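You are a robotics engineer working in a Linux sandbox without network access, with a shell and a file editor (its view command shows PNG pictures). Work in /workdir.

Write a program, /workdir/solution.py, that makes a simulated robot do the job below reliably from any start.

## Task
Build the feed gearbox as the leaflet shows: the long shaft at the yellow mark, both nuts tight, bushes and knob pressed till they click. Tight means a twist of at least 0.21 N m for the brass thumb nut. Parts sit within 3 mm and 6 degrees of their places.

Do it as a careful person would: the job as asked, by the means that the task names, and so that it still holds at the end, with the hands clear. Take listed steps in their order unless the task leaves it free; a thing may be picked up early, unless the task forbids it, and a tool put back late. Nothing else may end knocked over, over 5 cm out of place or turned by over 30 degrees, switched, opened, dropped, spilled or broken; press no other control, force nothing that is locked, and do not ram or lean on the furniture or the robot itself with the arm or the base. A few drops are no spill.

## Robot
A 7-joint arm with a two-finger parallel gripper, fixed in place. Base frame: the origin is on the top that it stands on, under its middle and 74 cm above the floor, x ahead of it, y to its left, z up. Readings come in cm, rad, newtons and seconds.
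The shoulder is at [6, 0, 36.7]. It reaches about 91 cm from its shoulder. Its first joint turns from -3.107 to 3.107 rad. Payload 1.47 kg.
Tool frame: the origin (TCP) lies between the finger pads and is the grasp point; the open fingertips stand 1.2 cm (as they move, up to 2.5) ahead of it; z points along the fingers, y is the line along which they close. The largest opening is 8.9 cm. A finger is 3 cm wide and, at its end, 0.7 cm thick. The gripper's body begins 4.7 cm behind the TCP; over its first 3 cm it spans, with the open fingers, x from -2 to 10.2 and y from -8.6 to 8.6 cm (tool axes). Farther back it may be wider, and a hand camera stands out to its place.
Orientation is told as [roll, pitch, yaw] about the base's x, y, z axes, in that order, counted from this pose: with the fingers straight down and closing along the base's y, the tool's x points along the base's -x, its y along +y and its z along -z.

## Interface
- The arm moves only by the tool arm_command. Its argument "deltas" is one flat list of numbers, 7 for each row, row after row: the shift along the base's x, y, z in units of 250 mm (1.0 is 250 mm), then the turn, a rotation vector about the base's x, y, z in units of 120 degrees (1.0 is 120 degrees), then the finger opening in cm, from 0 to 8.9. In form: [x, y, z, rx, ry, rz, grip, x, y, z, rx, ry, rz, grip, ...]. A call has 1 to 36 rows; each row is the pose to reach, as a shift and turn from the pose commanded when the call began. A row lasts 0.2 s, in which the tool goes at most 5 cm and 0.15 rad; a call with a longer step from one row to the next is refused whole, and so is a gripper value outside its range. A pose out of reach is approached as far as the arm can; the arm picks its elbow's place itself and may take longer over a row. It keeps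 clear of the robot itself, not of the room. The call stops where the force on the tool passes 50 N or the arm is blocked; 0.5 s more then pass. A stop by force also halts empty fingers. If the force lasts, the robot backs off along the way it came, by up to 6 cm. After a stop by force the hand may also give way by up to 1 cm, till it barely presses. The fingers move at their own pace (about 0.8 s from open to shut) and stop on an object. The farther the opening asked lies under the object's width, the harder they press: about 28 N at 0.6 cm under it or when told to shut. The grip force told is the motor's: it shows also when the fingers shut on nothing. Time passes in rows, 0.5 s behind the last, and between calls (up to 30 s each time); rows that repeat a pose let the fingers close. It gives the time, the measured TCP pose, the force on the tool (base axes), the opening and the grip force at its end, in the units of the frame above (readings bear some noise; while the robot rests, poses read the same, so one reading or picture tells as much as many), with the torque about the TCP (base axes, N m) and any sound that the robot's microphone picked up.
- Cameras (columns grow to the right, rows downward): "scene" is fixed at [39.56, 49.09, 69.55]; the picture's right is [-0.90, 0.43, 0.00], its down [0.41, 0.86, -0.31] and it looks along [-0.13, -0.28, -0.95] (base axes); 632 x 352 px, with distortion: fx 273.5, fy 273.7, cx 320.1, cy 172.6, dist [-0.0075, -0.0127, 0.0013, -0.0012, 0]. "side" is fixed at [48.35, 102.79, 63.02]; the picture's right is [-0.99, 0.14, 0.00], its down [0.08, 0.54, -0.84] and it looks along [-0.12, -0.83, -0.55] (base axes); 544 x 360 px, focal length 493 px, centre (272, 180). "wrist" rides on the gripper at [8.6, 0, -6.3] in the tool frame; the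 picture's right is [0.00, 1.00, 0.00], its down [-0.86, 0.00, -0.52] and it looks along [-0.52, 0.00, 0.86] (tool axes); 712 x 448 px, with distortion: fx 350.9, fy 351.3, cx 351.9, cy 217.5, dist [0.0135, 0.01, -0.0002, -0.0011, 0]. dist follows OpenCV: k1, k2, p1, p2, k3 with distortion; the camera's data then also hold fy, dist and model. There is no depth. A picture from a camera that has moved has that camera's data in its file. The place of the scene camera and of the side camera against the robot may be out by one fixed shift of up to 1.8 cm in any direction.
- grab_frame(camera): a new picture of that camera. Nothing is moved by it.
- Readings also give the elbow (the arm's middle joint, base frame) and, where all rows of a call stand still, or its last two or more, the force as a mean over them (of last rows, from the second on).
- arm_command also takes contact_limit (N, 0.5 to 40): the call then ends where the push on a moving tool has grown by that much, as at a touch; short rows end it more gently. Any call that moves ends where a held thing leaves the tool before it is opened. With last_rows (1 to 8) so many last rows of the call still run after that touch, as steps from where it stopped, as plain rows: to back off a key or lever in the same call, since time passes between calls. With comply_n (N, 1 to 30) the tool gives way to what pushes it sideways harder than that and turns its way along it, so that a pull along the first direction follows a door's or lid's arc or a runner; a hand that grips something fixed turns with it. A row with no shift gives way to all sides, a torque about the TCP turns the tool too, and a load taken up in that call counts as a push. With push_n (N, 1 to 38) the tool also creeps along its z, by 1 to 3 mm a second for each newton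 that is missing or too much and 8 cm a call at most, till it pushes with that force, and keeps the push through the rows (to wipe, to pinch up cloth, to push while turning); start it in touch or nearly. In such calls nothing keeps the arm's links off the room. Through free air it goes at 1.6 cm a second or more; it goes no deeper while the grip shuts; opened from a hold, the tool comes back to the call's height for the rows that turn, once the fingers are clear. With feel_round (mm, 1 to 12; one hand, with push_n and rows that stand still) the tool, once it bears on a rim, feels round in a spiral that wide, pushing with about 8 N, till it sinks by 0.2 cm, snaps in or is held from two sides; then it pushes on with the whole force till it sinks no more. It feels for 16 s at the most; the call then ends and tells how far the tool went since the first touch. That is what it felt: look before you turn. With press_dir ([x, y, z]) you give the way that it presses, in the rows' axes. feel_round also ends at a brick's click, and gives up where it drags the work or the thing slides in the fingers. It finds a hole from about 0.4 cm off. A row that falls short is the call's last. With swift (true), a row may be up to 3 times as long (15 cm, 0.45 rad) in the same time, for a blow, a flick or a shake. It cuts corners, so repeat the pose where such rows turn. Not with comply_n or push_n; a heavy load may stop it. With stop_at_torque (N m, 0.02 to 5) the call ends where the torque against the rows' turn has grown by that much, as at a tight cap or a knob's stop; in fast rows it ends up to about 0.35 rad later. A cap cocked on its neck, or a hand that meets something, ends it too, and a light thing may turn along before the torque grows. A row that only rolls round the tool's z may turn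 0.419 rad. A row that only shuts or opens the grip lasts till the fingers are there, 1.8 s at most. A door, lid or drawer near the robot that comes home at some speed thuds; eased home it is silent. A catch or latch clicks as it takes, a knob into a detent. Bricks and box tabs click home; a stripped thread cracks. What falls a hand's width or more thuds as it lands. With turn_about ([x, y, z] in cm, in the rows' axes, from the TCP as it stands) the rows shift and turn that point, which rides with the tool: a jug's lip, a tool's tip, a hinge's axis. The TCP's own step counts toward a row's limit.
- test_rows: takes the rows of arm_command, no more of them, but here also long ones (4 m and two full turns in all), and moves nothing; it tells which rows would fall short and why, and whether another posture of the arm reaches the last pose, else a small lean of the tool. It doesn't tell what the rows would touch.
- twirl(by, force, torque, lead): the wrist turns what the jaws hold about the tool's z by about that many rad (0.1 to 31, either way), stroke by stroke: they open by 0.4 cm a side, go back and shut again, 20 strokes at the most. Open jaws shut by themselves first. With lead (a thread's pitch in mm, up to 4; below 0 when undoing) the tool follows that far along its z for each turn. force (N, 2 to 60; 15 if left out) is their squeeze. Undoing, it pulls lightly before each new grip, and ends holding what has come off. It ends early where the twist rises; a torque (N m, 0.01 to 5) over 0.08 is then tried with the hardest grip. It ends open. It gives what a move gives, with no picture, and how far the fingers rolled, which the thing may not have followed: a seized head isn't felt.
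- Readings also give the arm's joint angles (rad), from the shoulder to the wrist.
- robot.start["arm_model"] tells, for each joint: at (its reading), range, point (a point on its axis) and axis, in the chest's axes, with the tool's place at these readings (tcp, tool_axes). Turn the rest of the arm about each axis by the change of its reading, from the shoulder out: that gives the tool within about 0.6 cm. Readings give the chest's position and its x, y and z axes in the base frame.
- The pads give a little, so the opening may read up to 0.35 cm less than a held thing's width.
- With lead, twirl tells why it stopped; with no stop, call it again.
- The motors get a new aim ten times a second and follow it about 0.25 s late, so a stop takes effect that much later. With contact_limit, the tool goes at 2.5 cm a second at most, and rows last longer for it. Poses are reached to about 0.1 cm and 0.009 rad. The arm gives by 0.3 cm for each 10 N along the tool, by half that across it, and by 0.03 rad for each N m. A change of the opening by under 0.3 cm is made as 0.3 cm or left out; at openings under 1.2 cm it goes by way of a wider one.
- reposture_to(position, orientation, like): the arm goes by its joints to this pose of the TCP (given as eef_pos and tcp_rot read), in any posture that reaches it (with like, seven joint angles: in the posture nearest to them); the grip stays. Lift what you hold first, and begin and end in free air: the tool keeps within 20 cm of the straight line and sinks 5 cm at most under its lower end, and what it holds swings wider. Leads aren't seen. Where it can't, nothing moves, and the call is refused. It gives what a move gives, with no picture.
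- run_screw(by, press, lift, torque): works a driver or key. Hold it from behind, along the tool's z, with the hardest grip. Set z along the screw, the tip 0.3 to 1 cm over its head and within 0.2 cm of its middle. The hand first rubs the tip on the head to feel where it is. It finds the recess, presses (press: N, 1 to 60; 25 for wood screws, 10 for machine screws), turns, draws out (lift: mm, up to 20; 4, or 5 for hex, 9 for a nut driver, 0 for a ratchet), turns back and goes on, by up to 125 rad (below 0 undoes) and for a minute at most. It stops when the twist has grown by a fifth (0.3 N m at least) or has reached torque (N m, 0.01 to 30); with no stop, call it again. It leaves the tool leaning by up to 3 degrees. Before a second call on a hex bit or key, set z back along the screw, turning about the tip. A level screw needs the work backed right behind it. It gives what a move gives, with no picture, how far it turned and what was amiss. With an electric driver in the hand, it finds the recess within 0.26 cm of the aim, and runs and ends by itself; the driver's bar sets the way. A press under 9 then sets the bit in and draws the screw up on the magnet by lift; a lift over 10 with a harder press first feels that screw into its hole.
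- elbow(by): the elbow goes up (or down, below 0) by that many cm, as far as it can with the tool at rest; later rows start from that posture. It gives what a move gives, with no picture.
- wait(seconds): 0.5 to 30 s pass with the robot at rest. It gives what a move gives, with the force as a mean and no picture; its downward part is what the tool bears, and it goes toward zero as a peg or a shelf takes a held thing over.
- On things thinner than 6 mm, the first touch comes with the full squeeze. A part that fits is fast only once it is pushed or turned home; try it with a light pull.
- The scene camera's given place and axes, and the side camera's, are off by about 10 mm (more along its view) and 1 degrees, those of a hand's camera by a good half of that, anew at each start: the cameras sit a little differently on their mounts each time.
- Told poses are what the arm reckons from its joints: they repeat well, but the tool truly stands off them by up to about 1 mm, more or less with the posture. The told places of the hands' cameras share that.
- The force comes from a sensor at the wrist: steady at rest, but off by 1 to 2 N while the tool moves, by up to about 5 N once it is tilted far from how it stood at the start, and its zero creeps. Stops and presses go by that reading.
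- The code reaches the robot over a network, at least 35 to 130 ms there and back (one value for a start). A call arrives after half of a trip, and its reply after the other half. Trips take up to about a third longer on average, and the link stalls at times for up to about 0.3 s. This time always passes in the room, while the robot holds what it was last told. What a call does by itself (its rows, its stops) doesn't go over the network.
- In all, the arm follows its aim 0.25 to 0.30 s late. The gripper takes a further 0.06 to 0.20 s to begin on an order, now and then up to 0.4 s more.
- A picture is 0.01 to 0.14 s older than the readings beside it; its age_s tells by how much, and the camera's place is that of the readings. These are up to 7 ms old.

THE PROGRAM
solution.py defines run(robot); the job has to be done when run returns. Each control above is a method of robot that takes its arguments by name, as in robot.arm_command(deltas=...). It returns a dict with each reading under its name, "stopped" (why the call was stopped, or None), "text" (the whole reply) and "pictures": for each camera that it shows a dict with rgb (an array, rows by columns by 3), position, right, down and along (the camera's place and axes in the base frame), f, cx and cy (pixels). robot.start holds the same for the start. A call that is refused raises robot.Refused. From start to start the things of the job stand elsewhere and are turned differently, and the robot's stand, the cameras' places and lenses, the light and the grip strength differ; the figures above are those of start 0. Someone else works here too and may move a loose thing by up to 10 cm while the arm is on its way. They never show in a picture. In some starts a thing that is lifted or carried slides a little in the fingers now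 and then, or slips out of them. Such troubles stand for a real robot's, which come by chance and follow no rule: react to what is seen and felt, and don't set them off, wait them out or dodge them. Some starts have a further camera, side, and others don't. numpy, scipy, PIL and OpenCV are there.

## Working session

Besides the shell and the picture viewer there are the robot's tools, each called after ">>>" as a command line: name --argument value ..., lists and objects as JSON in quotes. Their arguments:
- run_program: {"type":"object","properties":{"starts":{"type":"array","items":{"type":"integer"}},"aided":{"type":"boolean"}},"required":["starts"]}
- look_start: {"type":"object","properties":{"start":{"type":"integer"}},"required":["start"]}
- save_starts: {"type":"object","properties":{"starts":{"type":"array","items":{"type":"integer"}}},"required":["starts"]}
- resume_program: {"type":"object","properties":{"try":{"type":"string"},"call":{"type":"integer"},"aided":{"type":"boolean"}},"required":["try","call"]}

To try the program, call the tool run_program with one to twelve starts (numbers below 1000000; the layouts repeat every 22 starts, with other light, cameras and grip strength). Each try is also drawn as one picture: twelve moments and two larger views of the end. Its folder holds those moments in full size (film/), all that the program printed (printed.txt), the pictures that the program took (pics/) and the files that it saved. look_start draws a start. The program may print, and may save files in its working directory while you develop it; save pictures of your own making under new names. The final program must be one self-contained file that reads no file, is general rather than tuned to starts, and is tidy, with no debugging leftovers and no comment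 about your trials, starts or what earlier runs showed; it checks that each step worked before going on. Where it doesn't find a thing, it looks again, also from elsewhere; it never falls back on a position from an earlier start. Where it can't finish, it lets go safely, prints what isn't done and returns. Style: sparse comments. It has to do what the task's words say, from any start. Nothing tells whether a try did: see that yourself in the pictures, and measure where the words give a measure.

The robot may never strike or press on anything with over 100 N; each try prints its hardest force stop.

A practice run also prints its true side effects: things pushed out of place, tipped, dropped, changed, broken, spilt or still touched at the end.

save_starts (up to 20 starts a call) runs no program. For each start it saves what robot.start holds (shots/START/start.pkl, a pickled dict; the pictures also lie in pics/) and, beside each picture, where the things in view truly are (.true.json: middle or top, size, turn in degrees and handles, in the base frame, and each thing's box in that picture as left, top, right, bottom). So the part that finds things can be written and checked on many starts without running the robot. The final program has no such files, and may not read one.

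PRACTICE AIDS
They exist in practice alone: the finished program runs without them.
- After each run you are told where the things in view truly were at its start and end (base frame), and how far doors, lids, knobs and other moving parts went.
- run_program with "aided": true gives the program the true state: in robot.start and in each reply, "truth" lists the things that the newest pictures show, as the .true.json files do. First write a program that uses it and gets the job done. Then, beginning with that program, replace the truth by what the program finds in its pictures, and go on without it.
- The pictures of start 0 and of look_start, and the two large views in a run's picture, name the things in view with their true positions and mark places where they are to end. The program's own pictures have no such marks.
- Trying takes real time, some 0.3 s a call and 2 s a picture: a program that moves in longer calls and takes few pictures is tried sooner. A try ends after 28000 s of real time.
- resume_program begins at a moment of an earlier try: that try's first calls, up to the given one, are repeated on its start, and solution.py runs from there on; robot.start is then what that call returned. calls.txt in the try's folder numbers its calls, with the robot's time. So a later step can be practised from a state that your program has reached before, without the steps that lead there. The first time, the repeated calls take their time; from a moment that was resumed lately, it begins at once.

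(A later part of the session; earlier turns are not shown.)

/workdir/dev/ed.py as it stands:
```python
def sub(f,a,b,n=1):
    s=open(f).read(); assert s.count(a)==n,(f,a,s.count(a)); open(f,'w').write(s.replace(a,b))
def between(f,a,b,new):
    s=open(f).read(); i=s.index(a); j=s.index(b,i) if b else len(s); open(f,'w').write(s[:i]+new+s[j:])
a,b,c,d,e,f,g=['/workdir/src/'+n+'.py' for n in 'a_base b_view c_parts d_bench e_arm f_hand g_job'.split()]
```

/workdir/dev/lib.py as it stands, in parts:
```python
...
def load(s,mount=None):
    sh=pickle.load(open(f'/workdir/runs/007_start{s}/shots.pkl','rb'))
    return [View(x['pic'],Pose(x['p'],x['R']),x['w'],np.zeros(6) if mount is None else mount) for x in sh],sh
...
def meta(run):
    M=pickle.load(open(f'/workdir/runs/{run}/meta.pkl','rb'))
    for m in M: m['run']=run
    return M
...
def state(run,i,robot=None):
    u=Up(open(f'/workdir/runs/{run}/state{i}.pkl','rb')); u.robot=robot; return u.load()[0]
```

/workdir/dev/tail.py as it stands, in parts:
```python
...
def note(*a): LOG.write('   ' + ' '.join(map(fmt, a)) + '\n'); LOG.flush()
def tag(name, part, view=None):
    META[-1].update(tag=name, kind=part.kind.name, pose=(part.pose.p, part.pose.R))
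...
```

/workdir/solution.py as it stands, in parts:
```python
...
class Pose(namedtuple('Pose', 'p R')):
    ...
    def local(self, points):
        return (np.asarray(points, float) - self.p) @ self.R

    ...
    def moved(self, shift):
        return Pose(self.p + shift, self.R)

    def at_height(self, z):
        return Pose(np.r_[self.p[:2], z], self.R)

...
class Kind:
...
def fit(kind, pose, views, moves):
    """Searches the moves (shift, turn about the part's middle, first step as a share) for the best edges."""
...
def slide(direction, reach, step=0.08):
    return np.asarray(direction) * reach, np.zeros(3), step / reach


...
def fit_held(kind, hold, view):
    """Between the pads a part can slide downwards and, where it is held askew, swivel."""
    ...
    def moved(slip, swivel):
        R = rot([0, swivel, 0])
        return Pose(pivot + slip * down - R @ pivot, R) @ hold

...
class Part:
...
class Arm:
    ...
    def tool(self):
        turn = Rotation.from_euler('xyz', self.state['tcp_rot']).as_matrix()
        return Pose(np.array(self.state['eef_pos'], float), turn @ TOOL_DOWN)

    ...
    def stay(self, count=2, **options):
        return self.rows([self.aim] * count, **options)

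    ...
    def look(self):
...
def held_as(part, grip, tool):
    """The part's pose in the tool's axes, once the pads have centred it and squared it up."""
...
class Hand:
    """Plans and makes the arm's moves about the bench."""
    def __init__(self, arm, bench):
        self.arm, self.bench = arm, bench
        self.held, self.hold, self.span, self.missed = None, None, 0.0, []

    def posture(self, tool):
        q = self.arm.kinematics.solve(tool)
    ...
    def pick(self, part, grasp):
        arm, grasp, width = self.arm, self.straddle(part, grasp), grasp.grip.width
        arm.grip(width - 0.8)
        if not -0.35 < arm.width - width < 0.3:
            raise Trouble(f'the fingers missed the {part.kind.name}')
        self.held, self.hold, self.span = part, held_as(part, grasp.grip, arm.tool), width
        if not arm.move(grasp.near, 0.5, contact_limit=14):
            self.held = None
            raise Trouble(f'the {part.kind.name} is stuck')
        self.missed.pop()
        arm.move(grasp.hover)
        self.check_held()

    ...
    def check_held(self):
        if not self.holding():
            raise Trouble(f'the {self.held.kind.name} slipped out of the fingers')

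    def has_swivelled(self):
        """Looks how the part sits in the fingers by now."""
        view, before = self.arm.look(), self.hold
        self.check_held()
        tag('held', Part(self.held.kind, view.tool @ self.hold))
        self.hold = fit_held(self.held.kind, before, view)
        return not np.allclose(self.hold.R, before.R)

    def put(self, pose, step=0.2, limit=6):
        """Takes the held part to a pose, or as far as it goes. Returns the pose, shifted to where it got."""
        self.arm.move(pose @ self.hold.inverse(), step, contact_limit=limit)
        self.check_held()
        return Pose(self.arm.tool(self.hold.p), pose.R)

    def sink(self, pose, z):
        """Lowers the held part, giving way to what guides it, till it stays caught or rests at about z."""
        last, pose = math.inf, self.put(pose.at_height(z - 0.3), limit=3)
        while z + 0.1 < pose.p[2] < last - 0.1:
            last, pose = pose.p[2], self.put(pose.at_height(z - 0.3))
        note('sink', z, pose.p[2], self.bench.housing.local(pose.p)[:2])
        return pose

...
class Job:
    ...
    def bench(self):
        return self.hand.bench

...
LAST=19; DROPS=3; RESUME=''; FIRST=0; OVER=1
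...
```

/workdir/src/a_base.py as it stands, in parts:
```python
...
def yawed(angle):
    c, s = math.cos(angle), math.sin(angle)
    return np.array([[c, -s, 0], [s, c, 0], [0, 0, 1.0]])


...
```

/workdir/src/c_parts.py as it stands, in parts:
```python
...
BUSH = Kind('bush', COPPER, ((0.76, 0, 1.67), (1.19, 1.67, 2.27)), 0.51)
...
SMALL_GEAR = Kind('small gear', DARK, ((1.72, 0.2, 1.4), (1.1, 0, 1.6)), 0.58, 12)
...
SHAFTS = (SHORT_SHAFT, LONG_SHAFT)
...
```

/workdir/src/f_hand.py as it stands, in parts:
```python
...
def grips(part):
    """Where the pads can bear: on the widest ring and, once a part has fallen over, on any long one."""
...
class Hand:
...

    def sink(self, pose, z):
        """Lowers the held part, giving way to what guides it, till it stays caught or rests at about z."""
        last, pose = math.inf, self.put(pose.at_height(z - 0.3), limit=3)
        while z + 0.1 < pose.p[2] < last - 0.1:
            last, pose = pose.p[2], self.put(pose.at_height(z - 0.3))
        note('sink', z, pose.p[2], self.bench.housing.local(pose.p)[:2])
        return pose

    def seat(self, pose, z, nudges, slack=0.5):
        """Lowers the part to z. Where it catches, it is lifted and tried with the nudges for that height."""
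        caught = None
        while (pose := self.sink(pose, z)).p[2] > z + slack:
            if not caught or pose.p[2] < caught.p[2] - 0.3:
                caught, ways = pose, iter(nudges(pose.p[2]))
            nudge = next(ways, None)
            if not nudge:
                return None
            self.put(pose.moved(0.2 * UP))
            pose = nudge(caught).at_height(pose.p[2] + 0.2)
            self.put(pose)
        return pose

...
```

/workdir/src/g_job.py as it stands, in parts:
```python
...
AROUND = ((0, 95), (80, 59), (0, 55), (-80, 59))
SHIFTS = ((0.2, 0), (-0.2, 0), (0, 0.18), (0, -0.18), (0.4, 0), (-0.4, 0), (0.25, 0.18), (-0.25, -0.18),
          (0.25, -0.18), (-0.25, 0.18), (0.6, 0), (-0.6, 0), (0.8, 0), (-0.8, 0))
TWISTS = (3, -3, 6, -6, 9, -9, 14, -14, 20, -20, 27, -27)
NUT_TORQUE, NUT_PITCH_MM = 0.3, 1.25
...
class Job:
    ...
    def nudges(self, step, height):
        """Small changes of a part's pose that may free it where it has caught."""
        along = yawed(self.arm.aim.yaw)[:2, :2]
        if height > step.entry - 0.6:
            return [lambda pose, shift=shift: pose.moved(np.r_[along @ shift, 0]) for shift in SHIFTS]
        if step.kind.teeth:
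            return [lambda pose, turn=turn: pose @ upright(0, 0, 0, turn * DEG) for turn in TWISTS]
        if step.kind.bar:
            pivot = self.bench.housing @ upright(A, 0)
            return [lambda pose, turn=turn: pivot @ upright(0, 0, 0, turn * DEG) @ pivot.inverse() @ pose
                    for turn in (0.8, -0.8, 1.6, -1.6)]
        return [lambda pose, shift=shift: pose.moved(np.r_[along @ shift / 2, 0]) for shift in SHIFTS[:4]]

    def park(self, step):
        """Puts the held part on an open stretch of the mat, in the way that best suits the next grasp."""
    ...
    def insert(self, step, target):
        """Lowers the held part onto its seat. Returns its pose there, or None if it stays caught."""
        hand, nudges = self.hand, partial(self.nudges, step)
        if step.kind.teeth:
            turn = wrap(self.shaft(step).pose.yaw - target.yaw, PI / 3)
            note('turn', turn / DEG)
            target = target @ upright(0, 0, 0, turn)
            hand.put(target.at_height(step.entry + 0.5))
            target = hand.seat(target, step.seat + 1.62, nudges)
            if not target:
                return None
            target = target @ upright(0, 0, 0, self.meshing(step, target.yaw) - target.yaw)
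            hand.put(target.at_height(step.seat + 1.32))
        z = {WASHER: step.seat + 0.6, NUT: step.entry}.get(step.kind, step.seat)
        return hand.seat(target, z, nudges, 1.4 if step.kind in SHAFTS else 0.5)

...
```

```bash
cd /workdir && cat > /tmp/e.py <<'E'
exec(open('/workdir/dev/ed.py').read())
sub(f,"self.held, self.hold, self.span, self.missed = None, None, 0.0, []\n","self.held, self.hold, self.span, self.missed = None, None, 0.0, []\n        self.aside, self.sightings = 0.0, 0\n")
sub(f,"self.held, self.hold, self.span = part, held_as(part, grasp.grip, arm.tool), width","self.held, self.span = part, width\n        self.hold = held_as(part, grasp.grip, arm.tool).moved([0, self.aside, 0])")
between(f,"    def has_swivelled(self):","    def put(",'''    def has_swivelled(self):
        """Looks how the part sits in the fingers by now. The pads centre it, so a sideways offset is the camera's."""
        view, before = self.arm.look(), self.hold
        self.check_held()
        tag('held', Part(self.held.kind, view.tool @ self.hold))
        hold = fit_held(self.held.kind, before, view)
        seen = fit(self.held.kind, view.tool @ hold, [view], [slide(view.tool.R[:, 1], 0.16, 0.04)])[0]
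        self.sightings += 1
        shift = (view.tool.local(seen.p) - hold.p)[1] / self.sightings
        self.hold, self.aside = hold.moved([0, shift, 0]), self.aside + shift
        note('aside', self.aside)
        return not np.allclose(hold.R, before.R)

''')
E
python /tmp/e.py
cat > dev/build.sh <<'E'
#!/bin/bash
# build.sh LAST DROPS [RUN FIRST]
cd /workdir; cat src/*.py > solution.py; echo "LAST=$1; DROPS=$2; RESUME='$3'; FIRST=${4:-0}; OVER=${OVER:-0}" >> solution.py; cat dev/tail.py $HOOK >> solution.py
python -c "import ast;ast.parse(open('solution.py').read())"; [ -n "$3" ] && grep "==== step $4 " runs/$3/log.txt; true
E
cat >> dev/tail.py <<'E'
Hand.aside, Hand.sightings = 0.0, 0
E
sed -i "s|except s.r.Refused as e: LOG.write(f'REFUSED {n} {e}\\\\n'); raise|except s.r.Refused as e: LOG.write(f'REFUSED {n} {e} {[np.round(x, 2).tolist() for x in k.values()] if n[0] == \"r\" else 0}\\\\n'); raise|" dev/tail.py; grep -n REFUSED dev/tail.py
cat > dev/hook1.py <<'E'
OFFS = iter([(0.0, 0.25), (-0.25, -0.1), (0.25, 0.1), (0, -0.3), (-0.35, 0)] * 3)
def seat(self, pose, z, nudges, slack=0.5):
    off = np.r_[next(OFFS), 0] @ self.bench.housing.R.T
    pose = pose.moved(off); self.put(pose.at_height(self.arm.aim(self.hold.p)[2]))
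    pose = self.sink(pose, z)
    if pose.p[2] > z + slack:
        self.arm.stay(3, push_n=9, feel_round=4, press_dir=[0, 0, -1])
        note('FELT', self.bench.housing.local(self.arm.tool(self.hold.p)), self.arm.state['text'].replace('\n', ' | ')[-420:])
        self.arm.look()
        pose = Pose(self.arm.tool(self.hold.p), pose.R)
    return pose if pose.p[2] < z + slack else None
Hand.seat = seat
E
HOOK=dev/hook1.py dev/build.sh 6 0 023_start54 1
```

```text
16:            except s.r.Refused as e: LOG.write(f'REFUSED {n} {e} {[np.round(x, 2).tolist() for x in k.values()] if n[0] == "r" else 0}\n'); raise
==== step 1 bush after call 75 wall 20:12:14
```

>>> resume_program --try "023_start54" --call 75 --aided true

```text
start 54: the program ran to its end; ended at 1077 s after 508 calls; force stops 0; side effects: none; picture: runs/024_start54/film.png
truly, at the start (base frame, cm): long gear shaft middle [62.2, 33.2, 5.1], turned -135.0 degrees; shaft washer middle [32.5, 3.5, 2.1], turned -135.0 degrees; short gear shaft middle [65.6, 36.6, 4.0], turned -135.0 degrees; shaft washer middle [28.6, -0.3, 2.1], turned -135.0 degrees; short gear shaft middle [58.8, 29.9, 4.0], turned -135.0 degrees; shaft washer middle [24.7, -4.2, 2.1], turned -135.0 degrees; small gear middle [20.2, 19.6, 0.8], turned -126.0 degrees; large gear middle [18.8, 5.6, 0.8], turned -116.0 degrees; small gear middle [51.2, 24.9, 0.8], turned -81.0 degrees; large gear middle [29.4, 8.8, 0.8], turned 37.0 degrees; gear spacer middle [38.1, 46.4, 0.8], turned -117.0 degrees; gear spacer middle [31.9, 23.8, 0.8], turned -26.0 degrees; gear bridge middle [32.2, 30.1, 0.5], turned -135.0 degrees; flanged bush middle [75.6, 43.0, 1.2], turned -34.0 degrees; flanged bush middle [44.0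, 36.6, 1.2], turned 29.0 degrees; flanged bush middle [53.5, 39.5, 1.2], turned -104.0 degrees
truly, at the end (base frame, cm): long gear shaft middle [42.8, 25.1, 5.5], turned -120.0 degrees; shaft washer middle [32.5, 3.5, 2.1], turned -135.0 degrees; short gear shaft middle [37.1, 19.5, 4.4], turned -120.0 degrees; shaft washer middle [28.6, -0.3, 2.1], turned -135.0 degrees; short gear shaft middle [40.0, 22.3, 4.4], turned -120.0 degrees; shaft washer middle [24.7, -4.2, 2.1], turned -135.0 degrees; small gear middle [20.2, 19.6, 0.8], turned -126.0 degrees; large gear middle [18.8, 5.6, 0.8], turned -116.0 degrees; small gear middle [51.2, 24.9, 0.8], turned -81.0 degrees; large gear middle [29.4, 8.8, 0.8], turned 37.0 degrees; gear spacer middle [38.1, 46.4, 0.8], turned -117.0 degrees; gear spacer middle [31.9, 23.8, 0.8], turned -26.0 degrees; gear bridge middle [32.2, 30.1, 0.5], turned -135.0 degrees; flanged bush middle [37.1, 19.5, 2.2], turned -34.0 degrees; flanged bush middle [42.8, 25.1, 2.2], turned 19.0 degrees; flanged bush middle [39.9, 22.3, 2.2], turned -132.0 degrees
done
cpu 98 MB 370
```

```bash
cd /workdir && grep -E "feel_round|FELT|sink|aside|====|TROUBLE|pressed|parked" runs/024_start54/log.txt | sed 's/FELT \(\[[^]]*\]\).*/FELT \1/' | cut -c1-330
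```

```text
==== step 1 bush after call 75 wall 22:51:30
   TROUBLE the bush is not where it was
   aside -0.07
   sink 1.05 2.55 [0.029, 0.252]
#144 arm_ {'push_n': 9, 'feel_round': 4, 'press_dir': [0, 0, -1]} t275 p[39.87, 22.22, 6.13] yaw-150.1 F[0.5, 0.8, 0.4] Tz0.02 w2.4 q the tool went since the first touch: [0.01, -0.32, -0.57] | stopped in row 3: it sank and bears again, or is held from two sides
   FELT [-0.091, -0.033, 1.98]
   TROUBLE the bush does not go into its place
   sink 0.00 -0.01 [16.07, 9.01]
   parked bush 0.00 0.23
   aside -0.07
   sink 1.05 2.56 [-0.212, -0.112]
#212 arm_ {'push_n': 9, 'feel_round': 4, 'press_dir': [0, 0, -1]} t400 p[40.12, 22.33, 5.18] yaw-150.0 F[0.1, -0.2, 1.0] Tz0.0 w2.4 q the tool went since the first touch: [0.25, 0.23, -1.51] | stopped in row 3: it sank and bears again, or is held from two sides
   FELT [0.105, -0.095, 1.03]
   pressed 0.02 True
==== step 2 bush after call 225 wall 22:57:31
   sink 0.00 -0.08 [16.11, 8.98]
   parked bush 0.00 31.97
   aside -0.07
   sink 1.05 2.55 [-3.75, 0.11]
#278 arm_ {'push_n': 9, 'feel_round': 4, 'press_dir': [0, 0, -1]} t526 p[37.39, 19.43, 6.57] yaw-149.6 F[-0.4, 0.2, 0.2] Tz0.0 w2.4 q the tool went since the first touch: [0.18, -0.3, -0.09] | stopped in row 3: it sank and bears again, or is held from two sides
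   FELT [-3.79, -0.2, 2.45]
   TROUBLE the bush does not go into its place
   sink 0.00 -0.07 [18.04, 2.99]
   parked bush 0.00 -0.11
   aside -0.08
   sink 1.05 2.55 [-4.02, -0.3]
#346 arm_ {'push_n': 9, 'feel_round': 4, 'press_dir': [0, 0, -1]} t655 p[37.51, 19.52, 6.1] yaw-151.2 F[0.2, 0.4, 1.2] Tz-0.01 w2.4 q the tool went since the first touch: [0.15, 0.25, -0.54] | stopped in row 3: it sank and bears again, or is held from two sides
   FELT [-3.7, -0.13, 1.97]
   TROUBLE the bush does not go into its place
   sink 0.00 -0.04 [0.02, 18.03]
   parked bush 0.00 0.17
   aside -0.07
   sink 1.05 2.60 [-4.3, 0.01]
#415 arm_ {'push_n': 9, 'feel_round': 4, 'press_dir': [0, 0, -1]} t783 p[37.37, 18.55, 6.55] yaw-150.1 F[1.8, -3.4, 11.7] Tz0.03 w2.4 q the tool went since the first touch: [0.41, -0.71, -0.16]
   FELT [-4.48, -0.86, 2.42]
   TROUBLE the bush does not go into its place
   sink 0.00 -0.15 [6.96, 17.95]
   parked bush 0.00 0.11
   aside -0.07
   sink 1.05 2.55 [-4.06, 0.23]
#483 arm_ {'push_n': 9, 'feel_round': 4, 'press_dir': [0, 0, -1]} t907 p[37.2, 19.48, 5.18] yaw-150.0 F[0.8, 0.3, 1.2] Tz0.0 w2.4 q the tool went since the first touch: [0.25, -0.17, -1.51] | stopped in row 3: it sank and bears again, or is held from two sides
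   FELT [-3.95, -0.07, 1.05]
   pressed 0.02 True
==== step 3 long shaft after call 496 wall 23:08:27
   aside -0.07
   sink 1.02 0.96 [3.91, -0.06]
==== step 4 short shaft after call 521 wall 23:09:17
   aside -0.07
   sink 1.02 3.25 [0.187, 0.069]
#542 arm_ {'push_n': 9, 'feel_round': 4, 'press_dir': [0, 0, -1]} t1011 p[39.97, 22.3, 6.72] yaw-150.2 F[-0.4, 0.1, 0.9] Tz0.01 w1.12 q the tool went since the first touch: [-0.13, -0.23, -2.28] | stopped in row 3: it sank and bears again, or is held from two sides
   FELT [0.055, -0.082, 0.98]
==== step 5 short shaft after call 549 wall 23:10:19
   aside -0.08
   sink 1.02 3.25 [-4.02, -0.3]
#570 arm_ {'push_n': 9, 'feel_round': 4, 'press_dir': [0, 0, -1]} t1060 p[37.04, 19.35, 6.64] yaw-150.2 F[-0.2, 0.4, 1.4] Tz0.0 w1.09 q the tool went since the first touch: [-0.26, 0.11, -2.32] | stopped in row 3: it sank and bears again, or is held from two sides
   FELT [-3.93, -0.03, 0.92]
==== step 6 small gear after call 577 wall 23:11:30
```

```bash
cd /workdir && cat > /tmp/e.py <<'E'
exec(open('/workdir/dev/ed.py').read())
between(g,"SHIFTS = (","TWISTS =","""SHIFTS = ((-0.14, 0), (0.14, 0), *product((-0.07, 0.07), (0.12, -0.12)), (-0.28, 0), (0.28, 0),
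          *product((-0.22, 0.22), (0.17, -0.17)), *product((0.42, -0.42, 0.6, -0.6, 0.8, -0.8), [0]))
""")
sub(g,"""        along = yawed(self.arm.aim.yaw)[:2, :2]
        if height > step.entry - 0.6:
            return [lambda pose, shift=shift: pose.moved(np.r_[along @ shift, 0]) for shift in SHIFTS]
""","""        along = yawed(self.arm.aim.yaw)[:, :2]
        shifts = [lambda pose, shift=shift: pose.moved(along @ shift) for shift in SHIFTS]
        if height > step.entry - 0.6:
            return shifts[:12] if step.kind is BUSH else shifts
""")
sub(g,"        return [lambda pose, shift=shift: pose.moved(np.r_[along @ shift / 2, 0]) for shift in SHIFTS[:4]]\n","        return shifts[:6]\n")
sub(g,"1.4 if step.kind in SHAFTS else 0.5)","1.4 if step.kind in SHAFTS else 0.9 if step.kind is BUSH else 0.5)")
sub(f,"def sink(self, pose, z):","def sink(self, pose, z, step=0.2):")
sub(f,"self.put(pose.at_height(z - 0.3), limit=3)","self.put(pose.at_height(z - 0.3), step, 3)")
sub(f,"last, pose = pose.p[2], self.put(pose.at_height(z - 0.3))","last, pose = pose.p[2], self.put(pose.at_height(z - 0.3), step)")
sub(f,"while (pose := self.sink(pose, z)).p[2] > z + slack:","while (pose := self.sink(pose, z, 0.1 if caught else 0.2)).p[2] > z + slack:")
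sub(f,"def seat(self, pose, z, nudges, slack=0.5):","def seat(self, pose, z, nudges, slack=0.5):")
E
python /tmp/e.py
cat > dev/hook2.py <<'E'
plain_do = Job.do
def do(job, step):
    Job.do = plain_do
    M = pickle.load(open('/workdir/runs/023_start57/meta.pkl', 'rb')); arm, hand, bench = job.arm, job.hand, job.bench
    arm.state = arm.robot.start; arm.aim = arm.tool; arm.opening = 2.57
    part = Part(SMALL_GEAR, Pose(*M[83]['pose']), stray=True); del M
    bench.parts = [p for p in bench.parts if p.fitted or p.kind is not SMALL_GEAR] + [part]
    hand.held, hand.span = part, 3.37
    hand.hold = held_as(part, next(grips(part)), Pose(np.array([32.08, 22.64, 3.81]), arm.tool.R))
    try: job.park(step)
    except Trouble as t: note('TROUBLE', t)
    plain_do(job, step)
Job.do = do
E
HOOK=dev/hook2.py dev/build.sh 11 0 023_start57 10
```

```text
==== step 10 small gear after call 380 wall 20:24:19
```

>>> resume_program --try "023_start57" --call 462 --aided true

```text
start 57: the program ran to its end; ended at 897 s after 67 calls; force stops 0; side effects: none; picture: runs/025_start57/film.png
truly, at the start (base frame, cm): long gear shaft middle [62.2, 33.2, 5.1], turned -135.0 degrees; shaft washer middle [32.5, 3.5, 2.1], turned -135.0 degrees; short gear shaft middle [65.6, 36.6, 4.0], turned -135.0 degrees; shaft washer middle [28.6, -0.3, 2.1], turned -135.0 degrees; short gear shaft middle [58.8, 29.9, 4.0], turned -135.0 degrees; shaft washer middle [24.7, -4.2, 2.1], turned -135.0 degrees; small gear middle [26.5, 12.9, 0.8], turned -136.0 degrees; large gear middle [21.8, 2.0, 0.8], turned -141.0 degrees; small gear middle [48.6, 44.2, 0.8], turned -69.0 degrees; large gear middle [41.2, 10.9, 0.8], turned -163.0 degrees; gear spacer middle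 [71.8, 41.2, 0.8], turned -147.0 degrees; gear spacer middle [32.4, -6.9, 0.8], turned 59.0 degrees; gear bridge middle [29.8, 26.7, 0.5], turned 59.0 degrees; flanged bush middle [51.8, 50.7, 1.2], turned -109.0 degrees; flanged bush middle [61.4, 38.2, 1.2], turned -163.0 degrees; flanged bush middle [38.2, 39.4, 1.2], turned 33.0 degrees
truly, at the end (base frame, cm): long gear shaft middle [42.8, 25.1, 5.5], turned -120.0 degrees; shaft washer middle [32.5, 3.5, 2.1], turned -135.0 degrees; short gear shaft middle [37.1, 19.5, 4.4], turned -121.0 degrees; shaft washer middle [28.6, -0.3, 2.1], turned -135.0 degrees; short gear shaft middle [39.9, 22.3, 4.5], turned -117.0 degrees; shaft washer middle [24.7, -4.2, 2.1], turned -135.0 degrees; small gear middle [42.7, 25.1, 4.1], turned -180.0 degrees; large gear middle [21.8, 2.0, 0.8], turned -141.0 degrees; small gear middle [39.9, 22.3, 5.7], turned -117.0 degrees; large gear middle [39.9, 22.3, 4.1], turned -117.0 degrees; gear spacer middle [42.8, 25.2, 5.7], turned -147.0 degrees; gear spacer middle [37.1, 19.5, 4.1], turned 94.0 degrees; gear bridge middle [29.8, 26.7, 0.5], turned 59.0 degrees; flanged bush middle [37.1, 19.5, 2.2], turned -129.0 degrees; flanged bush middle [39.9, 22.3, 2.2], turned -85.0 degrees; flanged bush middle [42.8, 25.1, 2.2], turned 13.0 degrees
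done
cpu 20 MB 292
```

```bash
cd /workdir && grep -E "REFUSED|^   |repo" runs/025_start57/log.txt | head -32 | cut -c1-220
```

```text
REFUSED reposture_to it found no way there; nothing moved [[46.89, 14.22, 15.33], [0.0, 0.72, -2.81], [0.33, 0.3, -0.0, 2.85, -0.0, -0.73, 0.0]]
REFUSED reposture_to it found no way there; nothing moved [[46.89, 14.22, 15.33], [0.0, 0.72, -2.81], [0.33, 0.3, -0.0, 2.85, -0.0, -0.73, 0.0]]
REFUSED reposture_to it found no way there; nothing moved [[41.7, 14.57, 21.25], [0.0, 0.83, -2.75], [0.39, 0.0, -0.0, 3.08, -0.0, -0.76, 0.0]]
REFUSED reposture_to it found no way there; nothing moved [[41.7, 14.57, 21.25], [0.0, 0.83, -2.75], [0.39, 0.0, -0.0, 3.08, -0.0, -0.76, 0.0]]
REFUSED reposture_to it found no way there; nothing moved [[39.78, 37.62, 15.14], [-0.0, 0.93, -2.3], [0.84, 0.58, 0.0, 2.62, -0.0, -0.99, 0.0]]
REFUSED reposture_to it found no way there; nothing moved [[39.78, 37.62, 15.14], [-0.0, 0.93, -2.3], [0.84, 0.58, 0.0, 2.62, -0.0, -0.99, 0.0]]
REFUSED reposture_to it found no way there; nothing moved [[41.93, 10.72, 15.33], [0.0, 0.72, -2.85], [0.29, 0.25, -0.0, 3.02, -0.0, -0.86, 0.0]]
REFUSED reposture_to it found no way there; nothing moved [[41.93, 10.72, 15.33], [0.0, 0.72, -2.85], [0.29, 0.25, -0.0, 3.02, -0.0, -0.86, 0.0]]
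REFUSED reposture_to it found no way there; nothing moved [[34.94, 41.07, 15.14], [-0.0, 0.93, -2.18], [0.96, 0.58, 0.0, 2.63, -0.0, -1.0, 0.0]]
REFUSED reposture_to it found no way there; nothing moved [[34.94, 41.07, 15.14], [-0.0, 0.93, -2.18], [0.96, 0.58, 0.0, 2.63, -0.0, -1.0, 0.0]]
REFUSED reposture_to it found no way there; nothing moved [[23.33, 30.95, 15.39], [-0.0, 0.62, -2.08], [1.06, 0.09, -0.0, 3.07, -0.0, -0.64, 0.0]]
REFUSED reposture_to it found no way there; nothing moved [[23.33, 30.95, 15.39], [-0.0, 0.62, -2.08], [1.06, 0.09, -0.0, 3.07, -0.0, -0.64, 0.0]]
REFUSED reposture_to it found no way there; nothing moved [[46.37, 40.3, 15.14], [0.0, 0.93, 2.07], [1.08, 0.98, -0.0, 1.23, -0.74, 1.57, 2.41]]
REFUSED reposture_to it found no way there; nothing moved [[46.37, 40.3, 15.14], [0.0, 0.93, 2.07], [1.08, 0.98, -0.0, 1.23, -0.74, 1.57, 2.41]]
REFUSED reposture_to it found no way there; nothing moved [[51.43, 36.82, 15.14], [0.0, 0.93, 1.97], [0.97, 1.04, -0.0, 1.13, -0.74, 1.6, 2.37]]
REFUSED reposture_to it found no way there; nothing moved [[51.43, 36.82, 15.14], [0.0, 0.93, 1.97], [0.97, 1.04, -0.0, 1.13, -0.74, 1.6, 2.37]]
#381 repo  t807 p[48.41, 14.69, 15.06] yaw-160.7 F[-0.1, -0.3, -1.1] Tz-0.02 w3.37 q0.4 0.2 -0.0 2.3 0.0 0.6 -0.0 
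   sink 1.26 1.24 [-0.57, -10.74]
   parked small gear 53.54 -0.00
#388 repo  t822 p[42.72, 12.74, 14.61] yaw-160.9 F[0.7, -0.1, -0.2] Tz0.01 w0.0 q0.3 0.2 0.0 3.0 0.0 -0.6 -0.0 
#391 repo  t826 p[47.12, 17.8, 15.19] yaw-80.5 F[0.2, -0.2, -0.5] Tz-0.01 w0.0 q0.4 0.2 0.0 2.3 -0.0 0.6 -1.3 
#394 repo  t829 p[51.67, 15.87, 14.97] yaw-161.0 F[-0.2, -0.5, -0.2] Tz-0.02 w0.0 q0.3 0.4 0.0 2.1 -0.0 0.7 0.0 
#397 repo  t832 p[49.3, 11.61, 15.25] yaw119.0 F[0.1, -0.4, -0.4] Tz-0.02 w0.0 q0.3 0.2 -0.0 2.3 0.0 0.6 1.3 
   identify [-0.0, -11.0, 1.74] [('small gear', 0.9)]
   stray small gear [46.09, 13.9, 0.0] 0.00 -0.00
#400 repo  t851 p[42.69, 12.74, 15.03] yaw-161.0 F[0.4, -0.3, -0.2] Tz0.02 w0.0 q0.4 0.1 -0.1 2.9 -0.1 -0.4 0.0 
   locate small gear [0.025, -0.01, 0.0] -0.23 0.47
   plan 0.08
   grasp small gear [46.12, 13.89, 2.89] -159.80 0.00 4.47 1.00 3.37
#403 repo  t854 p[46.12, 13.89, 15.33] yaw-159.9 F[0.3, -0.2, -0.6] Tz-0.02 w0.0 q0.3 0.2 -0.0 2.4 0.0 0.6 -0.0 
   locate small gear [0.04, -0.015, 0.0] 0.00 0.59
#413 repo  t872 p[39.86, 22.18, 15.37] yaw-132.2 F[0.2, -0.3, -1.1] Tz-0.01 w3.37 q0.6 0.1 0.0 2.5 -0.0 0.5 -0.2 
```

```bash
cd /workdir && dev/build.sh 19 0
```

```text
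(no output)
```

>>> run_program --starts '[70,72,73,74,76,77]'

```text
start 70: the program ran to its end; ended at 1636 s after 761 calls; force stops 0; side effects: none; picture: runs/026_start70/film.png
truly, at the start (base frame, cm): long gear shaft middle [72.4, -15.5, 5.1], turned 180.0 degrees; shaft washer middle [30.4, -15.5, 2.1], turned 180.0 degrees; short gear shaft middle [77.2, -15.5, 4.1], turned 180.0 degrees; shaft washer middle [24.9, -15.5, 2.1], turned 180.0 degrees; short gear shaft middle [67.6, -15.5, 4.1], turned 180.0 degrees; shaft washer middle [19.4, -15.5, 2.1], turned 180.0 degrees; small gear middle [26.3, -1.1, 0.8], turned -35.0 degrees; large gear middle [16.8, -5.8, 0.8], turned -147.0 degrees; small gear middle [62.9, -7.1, 0.8], turned -17.0 degrees; large gear middle [43.9, -18.7, 0.8], turned 64.0 degrees; gear spacer middle [71.5, 1.8, 0.8], turned 13.0 degrees; gear spacer middle [58.8, 12.3, 0.8], turned -78.0 degrees; gear bridge middle [47.4, 1.8, 0.5], turned 170.0 degrees; flanged bush middle [85.8, -11.0, 1.2], turned 159.0 degrees; flanged bush middle [65.5, -1.1, 1.2], turned 82.0 degrees; flanged bush middle [69.4, -5.5, 1.2], turned -98.0 degrees
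truly, at the end (base frame, cm): long gear shaft middle [52.9, -7.5, 5.5], turned -165.0 degrees; shaft washer middle [52.9, -7.5, 6.7], turned -113.0 degrees; short gear shaft middle [44.9, -7.5, 4.5], turned -165.0 degrees; shaft washer middle [48.9, -7.6, 6.7], turned -113.0 degrees; short gear shaft middle [48.9, -7.5, 4.5], turned -168.0 degrees; shaft washer middle [44.9, -7.5, 6.7], turned -125.0 degrees; small gear middle [48.9, -7.5, 5.7], turned -48.0 degrees; large gear middle [44.8, -7.5, 5.7], turned -106.0 degrees; small gear middle [52.9, -7.5, 4.1], turned -45.0 degrees; large gear middle [48.9, -7.5, 4.1], turned 72.0 degrees; gear spacer middle [52.9, -7.5, 5.7], turned -8.0 degrees; gear spacer middle [44.9, -7.5, 4.1], turned -89.0 degrees; gear bridge middle [48.9, -7.5, 7.5], turned -180.0 degrees; flanged bush middle [44.9, -7.5, 2.2], turned 152.0 degrees; flanged bush middle [52.9, -7.5, 2.2], turned 68.0 degrees; flanged bush middle [48.9, -7.5, 2.2], turned -113.0 degrees
done
cpu 169 MB 409

start 72: the program ran to its end; ended at 1632 s after 767 calls; force stops 0; side effects: none; picture: runs/026_start72/film.png
truly, at the start (base frame, cm): long gear shaft middle [62.2, 40.3, 5.1], turned -135.0 degrees; shaft washer middle [32.5, 10.6, 2.1], turned -135.0 degrees; short gear shaft middle [65.6, 43.7, 4.1], turned -135.0 degrees; shaft washer middle [28.6, 6.7, 2.1], turned -135.0 degrees; short gear shaft middle [58.8, 36.9, 4.1], turned -135.0 degrees; shaft washer middle [24.7, 2.8, 2.1], turned -135.0 degrees; small gear middle [22.3, 18.8, 0.8], turned -110.0 degrees; large gear middle [17.0, 11.5, 0.8], turned -157.0 degrees; small gear middle [59.5, 43.8, 0.8], turned -45.0 degrees; large gear middle [38.6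, 17.1, 0.8], turned 69.0 degrees; gear spacer middle [47.8, 58.4, 0.8], turned -89.0 degrees; gear spacer middle [27.4, -6.0, 0.8], turned -104.0 degrees; gear bridge middle [28.0, 34.4, 0.5], turned 3.0 degrees; flanged bush middle [71.8, 44.2, 1.2], turned -109.0 degrees; flanged bush middle [47.4, 51.3, 1.2], turned -39.0 degrees; flanged bush middle [52.5, 34.1, 1.2], turned -56.0 degrees
truly, at the end (base frame, cm): long gear shaft middle [42.8, 32.2, 5.5], turned -104.0 degrees; shaft washer middle [42.8, 32.2, 6.7], turned -110.0 degrees; short gear shaft middle [37.1, 26.5, 4.5], turned -105.0 degrees; shaft washer middle [39.9, 29.3, 6.7], turned 170.0 degrees; short gear shaft middle [39.9, 29.3, 4.5], turned -96.0 degrees; shaft washer middle [37.1, 26.5, 6.7], turned -89.0 degrees; small gear middle [42.8, 32.2, 4.1], turned -105.0 degrees; large gear middle [37.1, 26.5, 5.7], turned -167.0 degrees; small gear middle [39.9, 29.3, 5.7], turned 25.0 degrees; large gear middle [40.0, 29.3, 4.1], turned 144.0 degrees; gear spacer middle [37.1, 26.5, 4.1], turned 146.0 degrees; gear spacer middle [42.7, 32.2, 5.7], turned -40.0 degrees; gear bridge middle [39.9, 29.3, 7.5], turned 45.0 degrees; flanged bush middle [37.1, 26.5, 2.2], turned -92.0 degrees; flanged bush middle [39.9, 29.4, 2.2], turned -43.0 degrees; flanged bush middle [42.8, 32.2, 2.2], turned -21.0 degrees
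done
cpu 172 MB 415

start 73: the program ran to its end; ended at 1436 s after 634 calls; force stops 0; side effects: none; picture: runs/026_start73/film.png
truly, at the start (base frame, cm): long gear shaft middle [65.7, 36.7, 5.1], turned -135.0 degrees; shaft washer middle [36.0, 7.0, 2.1], turned -135.0 degrees; short gear shaft middle [69.1, 40.1, 4.1], turned -135.0 degrees; shaft washer middle [32.1, 3.1, 2.1], turned -135.0 degrees; short gear shaft middle [62.3, 33.3, 4.1], turned -135.0 degrees; shaft washer middle [28.2, -0.8, 2.1], turned -135.0 degrees; small gear middle [20.6, 23.0, 0.8], turned 127.0 degrees; large gear middle [17.7, 6.3, 0.8], turned -134.0 degrees; small gear middle [38.4, 38.9, 0.8], turned -8.0 degrees; large gear middle [32.9, 25.2, 0.8], turned 121.0 degrees; gear spacer middle [45.1, 54.1, 0.8], turned 120.0 degrees; gear spacer middle [44.0, 17.9, 0.8], turned 112.0 degrees; gear bridge middle [44.8, 9.7, 0.5], turned 45.0 degrees; flanged bush middle [64.8, 51.6, 1.2], turned -54.0 degrees; flanged bush middle [56.5, 29.9, 1.2], turned -35.0 degrees; flanged bush middle [58.8, 40.7, 1.2], turned 81.0 degrees
truly, at the end (base frame, cm): long gear shaft middle [46.2, 28.5, 5.5], turned -120.0 degrees; shaft washer middle [46.2, 28.6, 6.7], turned -125.0 degrees; short gear shaft middle [40.6, 22.9, 4.5], turned -119.0 degrees; shaft washer middle [43.4, 25.7, 6.7], turned -113.0 degrees; short gear shaft middle [43.4, 25.7, 4.5], turned -117.0 degrees; shaft washer middle [40.6, 22.9, 6.7], turned -104.0 degrees; small gear middle [43.4, 25.7, 5.7], turned 123.0 degrees; large gear middle [40.5, 22.9, 5.7], turned -119.0 degrees; small gear middle [46.2, 28.5, 4.1], turned 0.0 degrees; large gear middle [43.4, 25.7,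 4.1], turned 63.0 degrees; gear spacer middle [46.3, 28.6, 5.7], turned 100.0 degrees; gear spacer middle [40.6, 22.9, 4.1], turned 13.0 degrees; gear bridge middle [43.4, 25.7, 7.5], turned 45.0 degrees; flanged bush middle [40.6, 22.9, 2.2], turned -61.0 degrees; flanged bush middle [46.2, 28.6, 2.2], turned -25.0 degrees; flanged bush middle [43.4, 25.7, 2.2], turned 71.0 degrees
done
cpu 113 MB 389

start 74: the program ran to its end; ended at 1432 s after 612 calls; force stops 0; side effects: none; picture: runs/026_start74/film.png
truly, at the start (base frame, cm): long gear shaft middle [72.4, -15.5, 5.1], turned 180.0 degrees; shaft washer middle [30.4, -15.5, 2.1], turned 180.0 degrees; short gear shaft middle [77.2, -15.5, 4.1], turned 180.0 degrees; shaft washer middle [24.9, -15.5, 2.1], turned 180.0 degrees; short gear shaft middle [67.6, -15.5, 4.1], turned 180.0 degrees; shaft washer middle [19.4, -15.5, 2.1], turned 180.0 degrees; small gear middle [34.9, -8.7, 0.8], turned -155.0 degrees; large gear middle [20.0, 0.5, 0.8], turned -156.0 degrees; small gear middle [74.2, -9.0, 0.8], turned -101.0 degrees; large gear middle [27.7, -9.2, 0.8], turned 7.0 degrees; gear spacer middle [67.6, 11.5, 0.8], turned -151.0 degrees; gear spacer middle [38.7, -14.4, 0.8], turned -166.0 degrees; gear bridge middle [48.9, 6.1, 0.5], turned 34.0 degrees; flanged bush middle [86.1, -5.7, 1.2], turned -5.0 degrees; flanged bush middle [67.3, 7.1, 1.2], turned 17.0 degrees; flanged bush middle [63.4, -7.4, 1.2], turned 105.0 degrees
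truly, at the end (base frame, cm): long gear shaft middle [52.9, -7.5, 5.5], turned -165.0 degrees; shaft washer middle [52.8, -7.5, 6.7], turned -166.0 degrees; short gear shaft middle [44.8, -7.5, 4.5], turned -162.0 degrees; shaft washer middle [48.9, -7.5, 6.7], turned -157.0 degrees; short gear shaft middle [48.9, -7.5, 4.5], turned -166.0 degrees; shaft washer middle [44.8, -7.5, 6.7], turned -146.0 degrees; small gear middle [52.9, -7.5, 4.1], turned 15.0 degrees; large gear middle [44.8, -7.5, 5.7], turned -160.0 degrees; small gear middle [48.9, -7.5, 5.7], turned -108.0 degrees; large gear middle [48.9, -7.5, 4.1], turned 72.0 degrees; gear spacer middle [52.9, -7.5, 5.7], turned -176.0 degrees; gear spacer middle [44.8, -7.5, 4.1], turned -77.0 degrees; gear bridge middle [48.8, -7.5, 7.5], turned 0.0 degrees; flanged bush middle [44.9, -7.5, 2.2], turned -22.0 degrees; flanged bush middle [48.9, -7.5, 2.2], turned -8.0 degrees; flanged bush middle [52.9, -7.5, 2.2], turned 100.0 degrees
done
cpu 129 MB 399

start 76: the program ran to its end; ended at 2292 s after 1214 calls; force stops 0; side effects: none; picture: runs/026_start76/film.png
truly, at the start (base frame, cm): long gear shaft middle [62.2, 33.2, 5.1], turned -135.0 degrees; shaft washer middle [32.5, 3.5, 2.1], turned -135.0 degrees; short gear shaft middle [65.6, 36.6, 4.0], turned -135.0 degrees; shaft washer middle [28.6, -0.3, 2.1], turned -135.0 degrees; short gear shaft middle [58.8, 29.9, 4.0], turned -135.0 degrees; shaft washer middle [24.7, -4.2, 2.1], turned -135.0 degrees; small gear middle [20.2, 19.6, 0.8], turned -126.0 degrees; large gear middle [18.8, 5.6, 0.8], turned -116.0 degrees; small gear middle [51.2, 24.9, 0.8], turned -81.0 degrees; large gear middle [29.4,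 8.8, 0.8], turned 37.0 degrees; gear spacer middle [38.1, 46.4, 0.8], turned -117.0 degrees; gear spacer middle [31.9, 23.8, 0.8], turned -26.0 degrees; gear bridge middle [32.2, 30.1, 0.5], turned -135.0 degrees; flanged bush middle [75.6, 43.0, 1.2], turned -34.0 degrees; flanged bush middle [44.0, 36.6, 1.2], turned 29.0 degrees; flanged bush middle [53.5, 39.5, 1.2], turned -104.0 degrees
truly, at the end (base frame, cm): long gear shaft middle [42.8, 25.1, 5.5], turned -120.0 degrees; shaft washer middle [42.7, 25.1, 6.7], turned -143.0 degrees; short gear shaft middle [37.1, 19.5, 4.4], turned -120.0 degrees; shaft washer middle [39.8, 22.2, 6.7], turned -134.0 degrees; short gear shaft middle [39.9, 22.3, 4.5], turned -121.0 degrees; shaft washer middle [37.1, 19.5, 6.7], turned -93.0 degrees; small gear middle [39.9, 22.2, 5.7], turned -123.0 degrees; large gear middle [37.1, 19.5, 5.7], turned -61.0 degrees; small gear middle [42.7, 25.1, 4.1], turned 0.0 degrees; large gear middle [39.9, 22.3, 4.1], turned 117.0 degrees; gear spacer middle [42.7, 25.1, 5.7], turned -150.0 degrees; gear spacer middle [37.1, 19.5, 4.1], turned 58.0 degrees; gear bridge middle [39.9, 22.3, 7.5], turned -135.0 degrees; flanged bush middle [37.1, 19.5, 2.2], turned -40.0 degrees; flanged bush middle [42.8, 25.1, 2.2], turned 19.0 degrees; flanged bush middle [39.9, 22.3, 2.2], turned -120.0 degrees
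done
cpu 217 MB 434

start 77: the program ran to its end; ended at 1303 s after 558 calls; force stops 0; side effects: none; picture: runs/026_start77/film.png
truly, at the start (base frame, cm): long gear shaft middle [62.2, 33.2, 5.1], turned -135.0 degrees; shaft washer middle [32.5, 3.5, 2.1], turned -135.0 degrees; short gear shaft middle [65.6, 36.6, 4.0], turned -135.0 degrees; shaft washer middle [28.6, -0.3, 2.1], turned -135.0 degrees; short gear shaft middle [58.8, 29.9, 4.0], turned -135.0 degrees; shaft washer middle [24.7, -4.2, 2.1], turned -135.0 degrees; small gear middle [25.4, 15.6, 0.8], turned -76.0 degrees; large gear middle [17.6, -1.0, 0.8], turned -102.0 degrees; small gear middle [42.2, 42.9, 0.8], turned 159.0 degrees; large gear middle [29.6, 9.3, 0.8], turned 152.0 degrees; gear spacer middle [49.9, 35.8, 0.8], turned 78.0 degrees; gear spacer middle [42.4, 8.7, 0.8], turned 78.0 degrees; gear bridge middle [32.2, 30.1, 0.5], turned -135.0 degrees; flanged bush middle [53.2, 49.7, 1.2], turned 56.0 degrees; flanged bush middle [47.1, 39.7, 1.2], turned -131.0 degrees; flanged bush middle [55.7, 25.5, 1.2], turned 0.0 degrees
truly, at the end (base frame, cm): long gear shaft middle [42.8, 25.1, 5.5], turned -121.0 degrees; shaft washer middle [42.8, 25.1, 6.7], turned -134.0 degrees; short gear shaft middle [37.1, 19.4, 4.4], turned -121.0 degrees; shaft washer middle [39.9, 22.2, 6.7], turned -134.0 degrees; short gear shaft middle [39.9, 22.3, 4.5], turned -123.0 degrees; shaft washer middle [37.1, 19.5, 6.7], turned -104.0 degrees; small gear middle [42.8, 25.1, 4.1], turned -60.0 degrees; large gear middle [37.1, 19.4, 5.7], turned -61.0 degrees; small gear middle [39.9, 22.3, 5.7], turned 117.0 degrees; large gear middle [39.9, 22.2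, 4.1], turned 117.0 degrees; gear spacer middle [42.7, 25.1, 5.7], turned 68.0 degrees; gear spacer middle [37.1, 19.4, 4.1], turned 113.0 degrees; gear bridge middle [39.9, 22.2, 7.5], turned -135.0 degrees; flanged bush middle [37.1, 19.5, 2.2], turned 36.0 degrees; flanged bush middle [39.9, 22.3, 2.2], turned -141.0 degrees; flanged bush middle [42.8, 25.1, 2.2], turned 0.0 degrees
done
cpu 108 MB 358
```

```bash
cd /workdir; cat > dev/sum.sh <<'E'
#!/bin/bash
for r in /workdir/runs/$1_*; do b=$(basename $r); echo "== $b"; grep -v '^#' $r/log.txt | awk '/^====/{s=$3} /TROUBLE|Trace|Error/{printf "[%s]%s;", s, substr($0,11)} /REFUSED/{ref++} /parked/{printf "[%s]parked;", s} /  sink/{n[s]++} /aside/{a=$2} /pressed.*False/{printf "[%s]noclick;", s} /found/{print substr($0,index($0,"missing"))} END{printf "\n  sinks:"; for(i=0;i<19;i++) if(n[i]>((i==6||i==7||i==10||i==11)?2:1)) printf " %d:%d", i, n[i]; print "  aside", a, "refused", ref+0}'; grep -c "torque asked" $r/log.txt; done
E
chmod +x dev/sum.sh; dev/sum.sh 026
```

```text
== 026_start70
missing []
[2]parked;[2] the bush is not where it was;[9] the arm was stopped on its way;[11]parked;[11] the large gear slipped out of the fingers;
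  sinks: 2:2 11:3  aside 0.02 refused 0
2
== 026_start72
missing []
[2]parked;REFUSED reposture_to it found no way there; nothing moved [[23.49, 15.43, 15.02], [0.0, 0.51, -1.24], [0.41, -0.42, -0.0, 3.07, 0.91, 0.66, -2.27]]
[11]parked;REFUSED reposture_to it found no way there; nothing moved [[16.92, 24.97, 14.9], [0.0, 0.51, -1.39], [1.2, -0.35, -0.0, 3.06, 1.58, 0.26, -2.07]]
[17] the thumb nut slipped out of the fingers;REFUSED reposture_to it found no way there; nothing moved [[11.83, 25.86, 14.16], [0.0, 0.51, -1.2], [1.39, -0.33, -0.0, 3.06, 1.67, 0.26, -2.17]]
[17]parked;[17]parked;[18]parked;
  sinks: 2:2 11:3 17:3 18:4  aside -0.01 refused 3
2
== 026_start73
missing []
[2]parked;[11]parked;REFUSED reposture_to it found no way there; nothing moved [[33.4, 4.66, 15.72], [0.0, 0.51, -2.38], [0.21, -0.38, -0.0, 3.06, 1.48, 0.25, -1.97]]
[17]parked;
  sinks: 2:2 11:3 17:2  aside -0.05 refused 1
2
== 026_start74
missing []
[2]parked;REFUSED reposture_to it found no way there; nothing moved [[31.48, -9.56, 15.02], [0.0, 0.51, -2.91], [-0.32, -0.36, -0.0, 3.06, 1.57, 0.25, -2.06]]
[6] the small gear is not where it was;REFUSED reposture_to it found no way there; nothing moved [[31.46, -9.59, 15.02], [0.0, 0.51, -2.91], [-0.32, -0.36, -0.0, 3.06, 1.57, 0.25, -2.06]]

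  sinks: 2:2  aside 0.08 refused 2
2
== 026_start76
missing []
[1] the bush does not go into its place;[1]parked;[1] the bush does not go into its place;[1]parked;[1] the bush does not go into its place;[1]parked;[2]parked;[2] the bush does not go into its place;[2]parked;REFUSED reposture_to it found no way there; nothing moved [[28.71, 5.33, 15.02], [0.0, 0.51, -1.73], [-0.08, -0.42, -0.0, 3.07, 0.91, 0.66, -2.28]]
[9] the spacer is not where it was;[11]parked;[11] the large gear slipped out of the fingers;[15] the bridge slipped out of the fingers;
  sinks: 1:44 2:16 11:3  aside -0.09 refused 1
2
== 026_start77
missing []
[11]parked;
  sinks: 11:3  aside -0.06 refused 0
2
```

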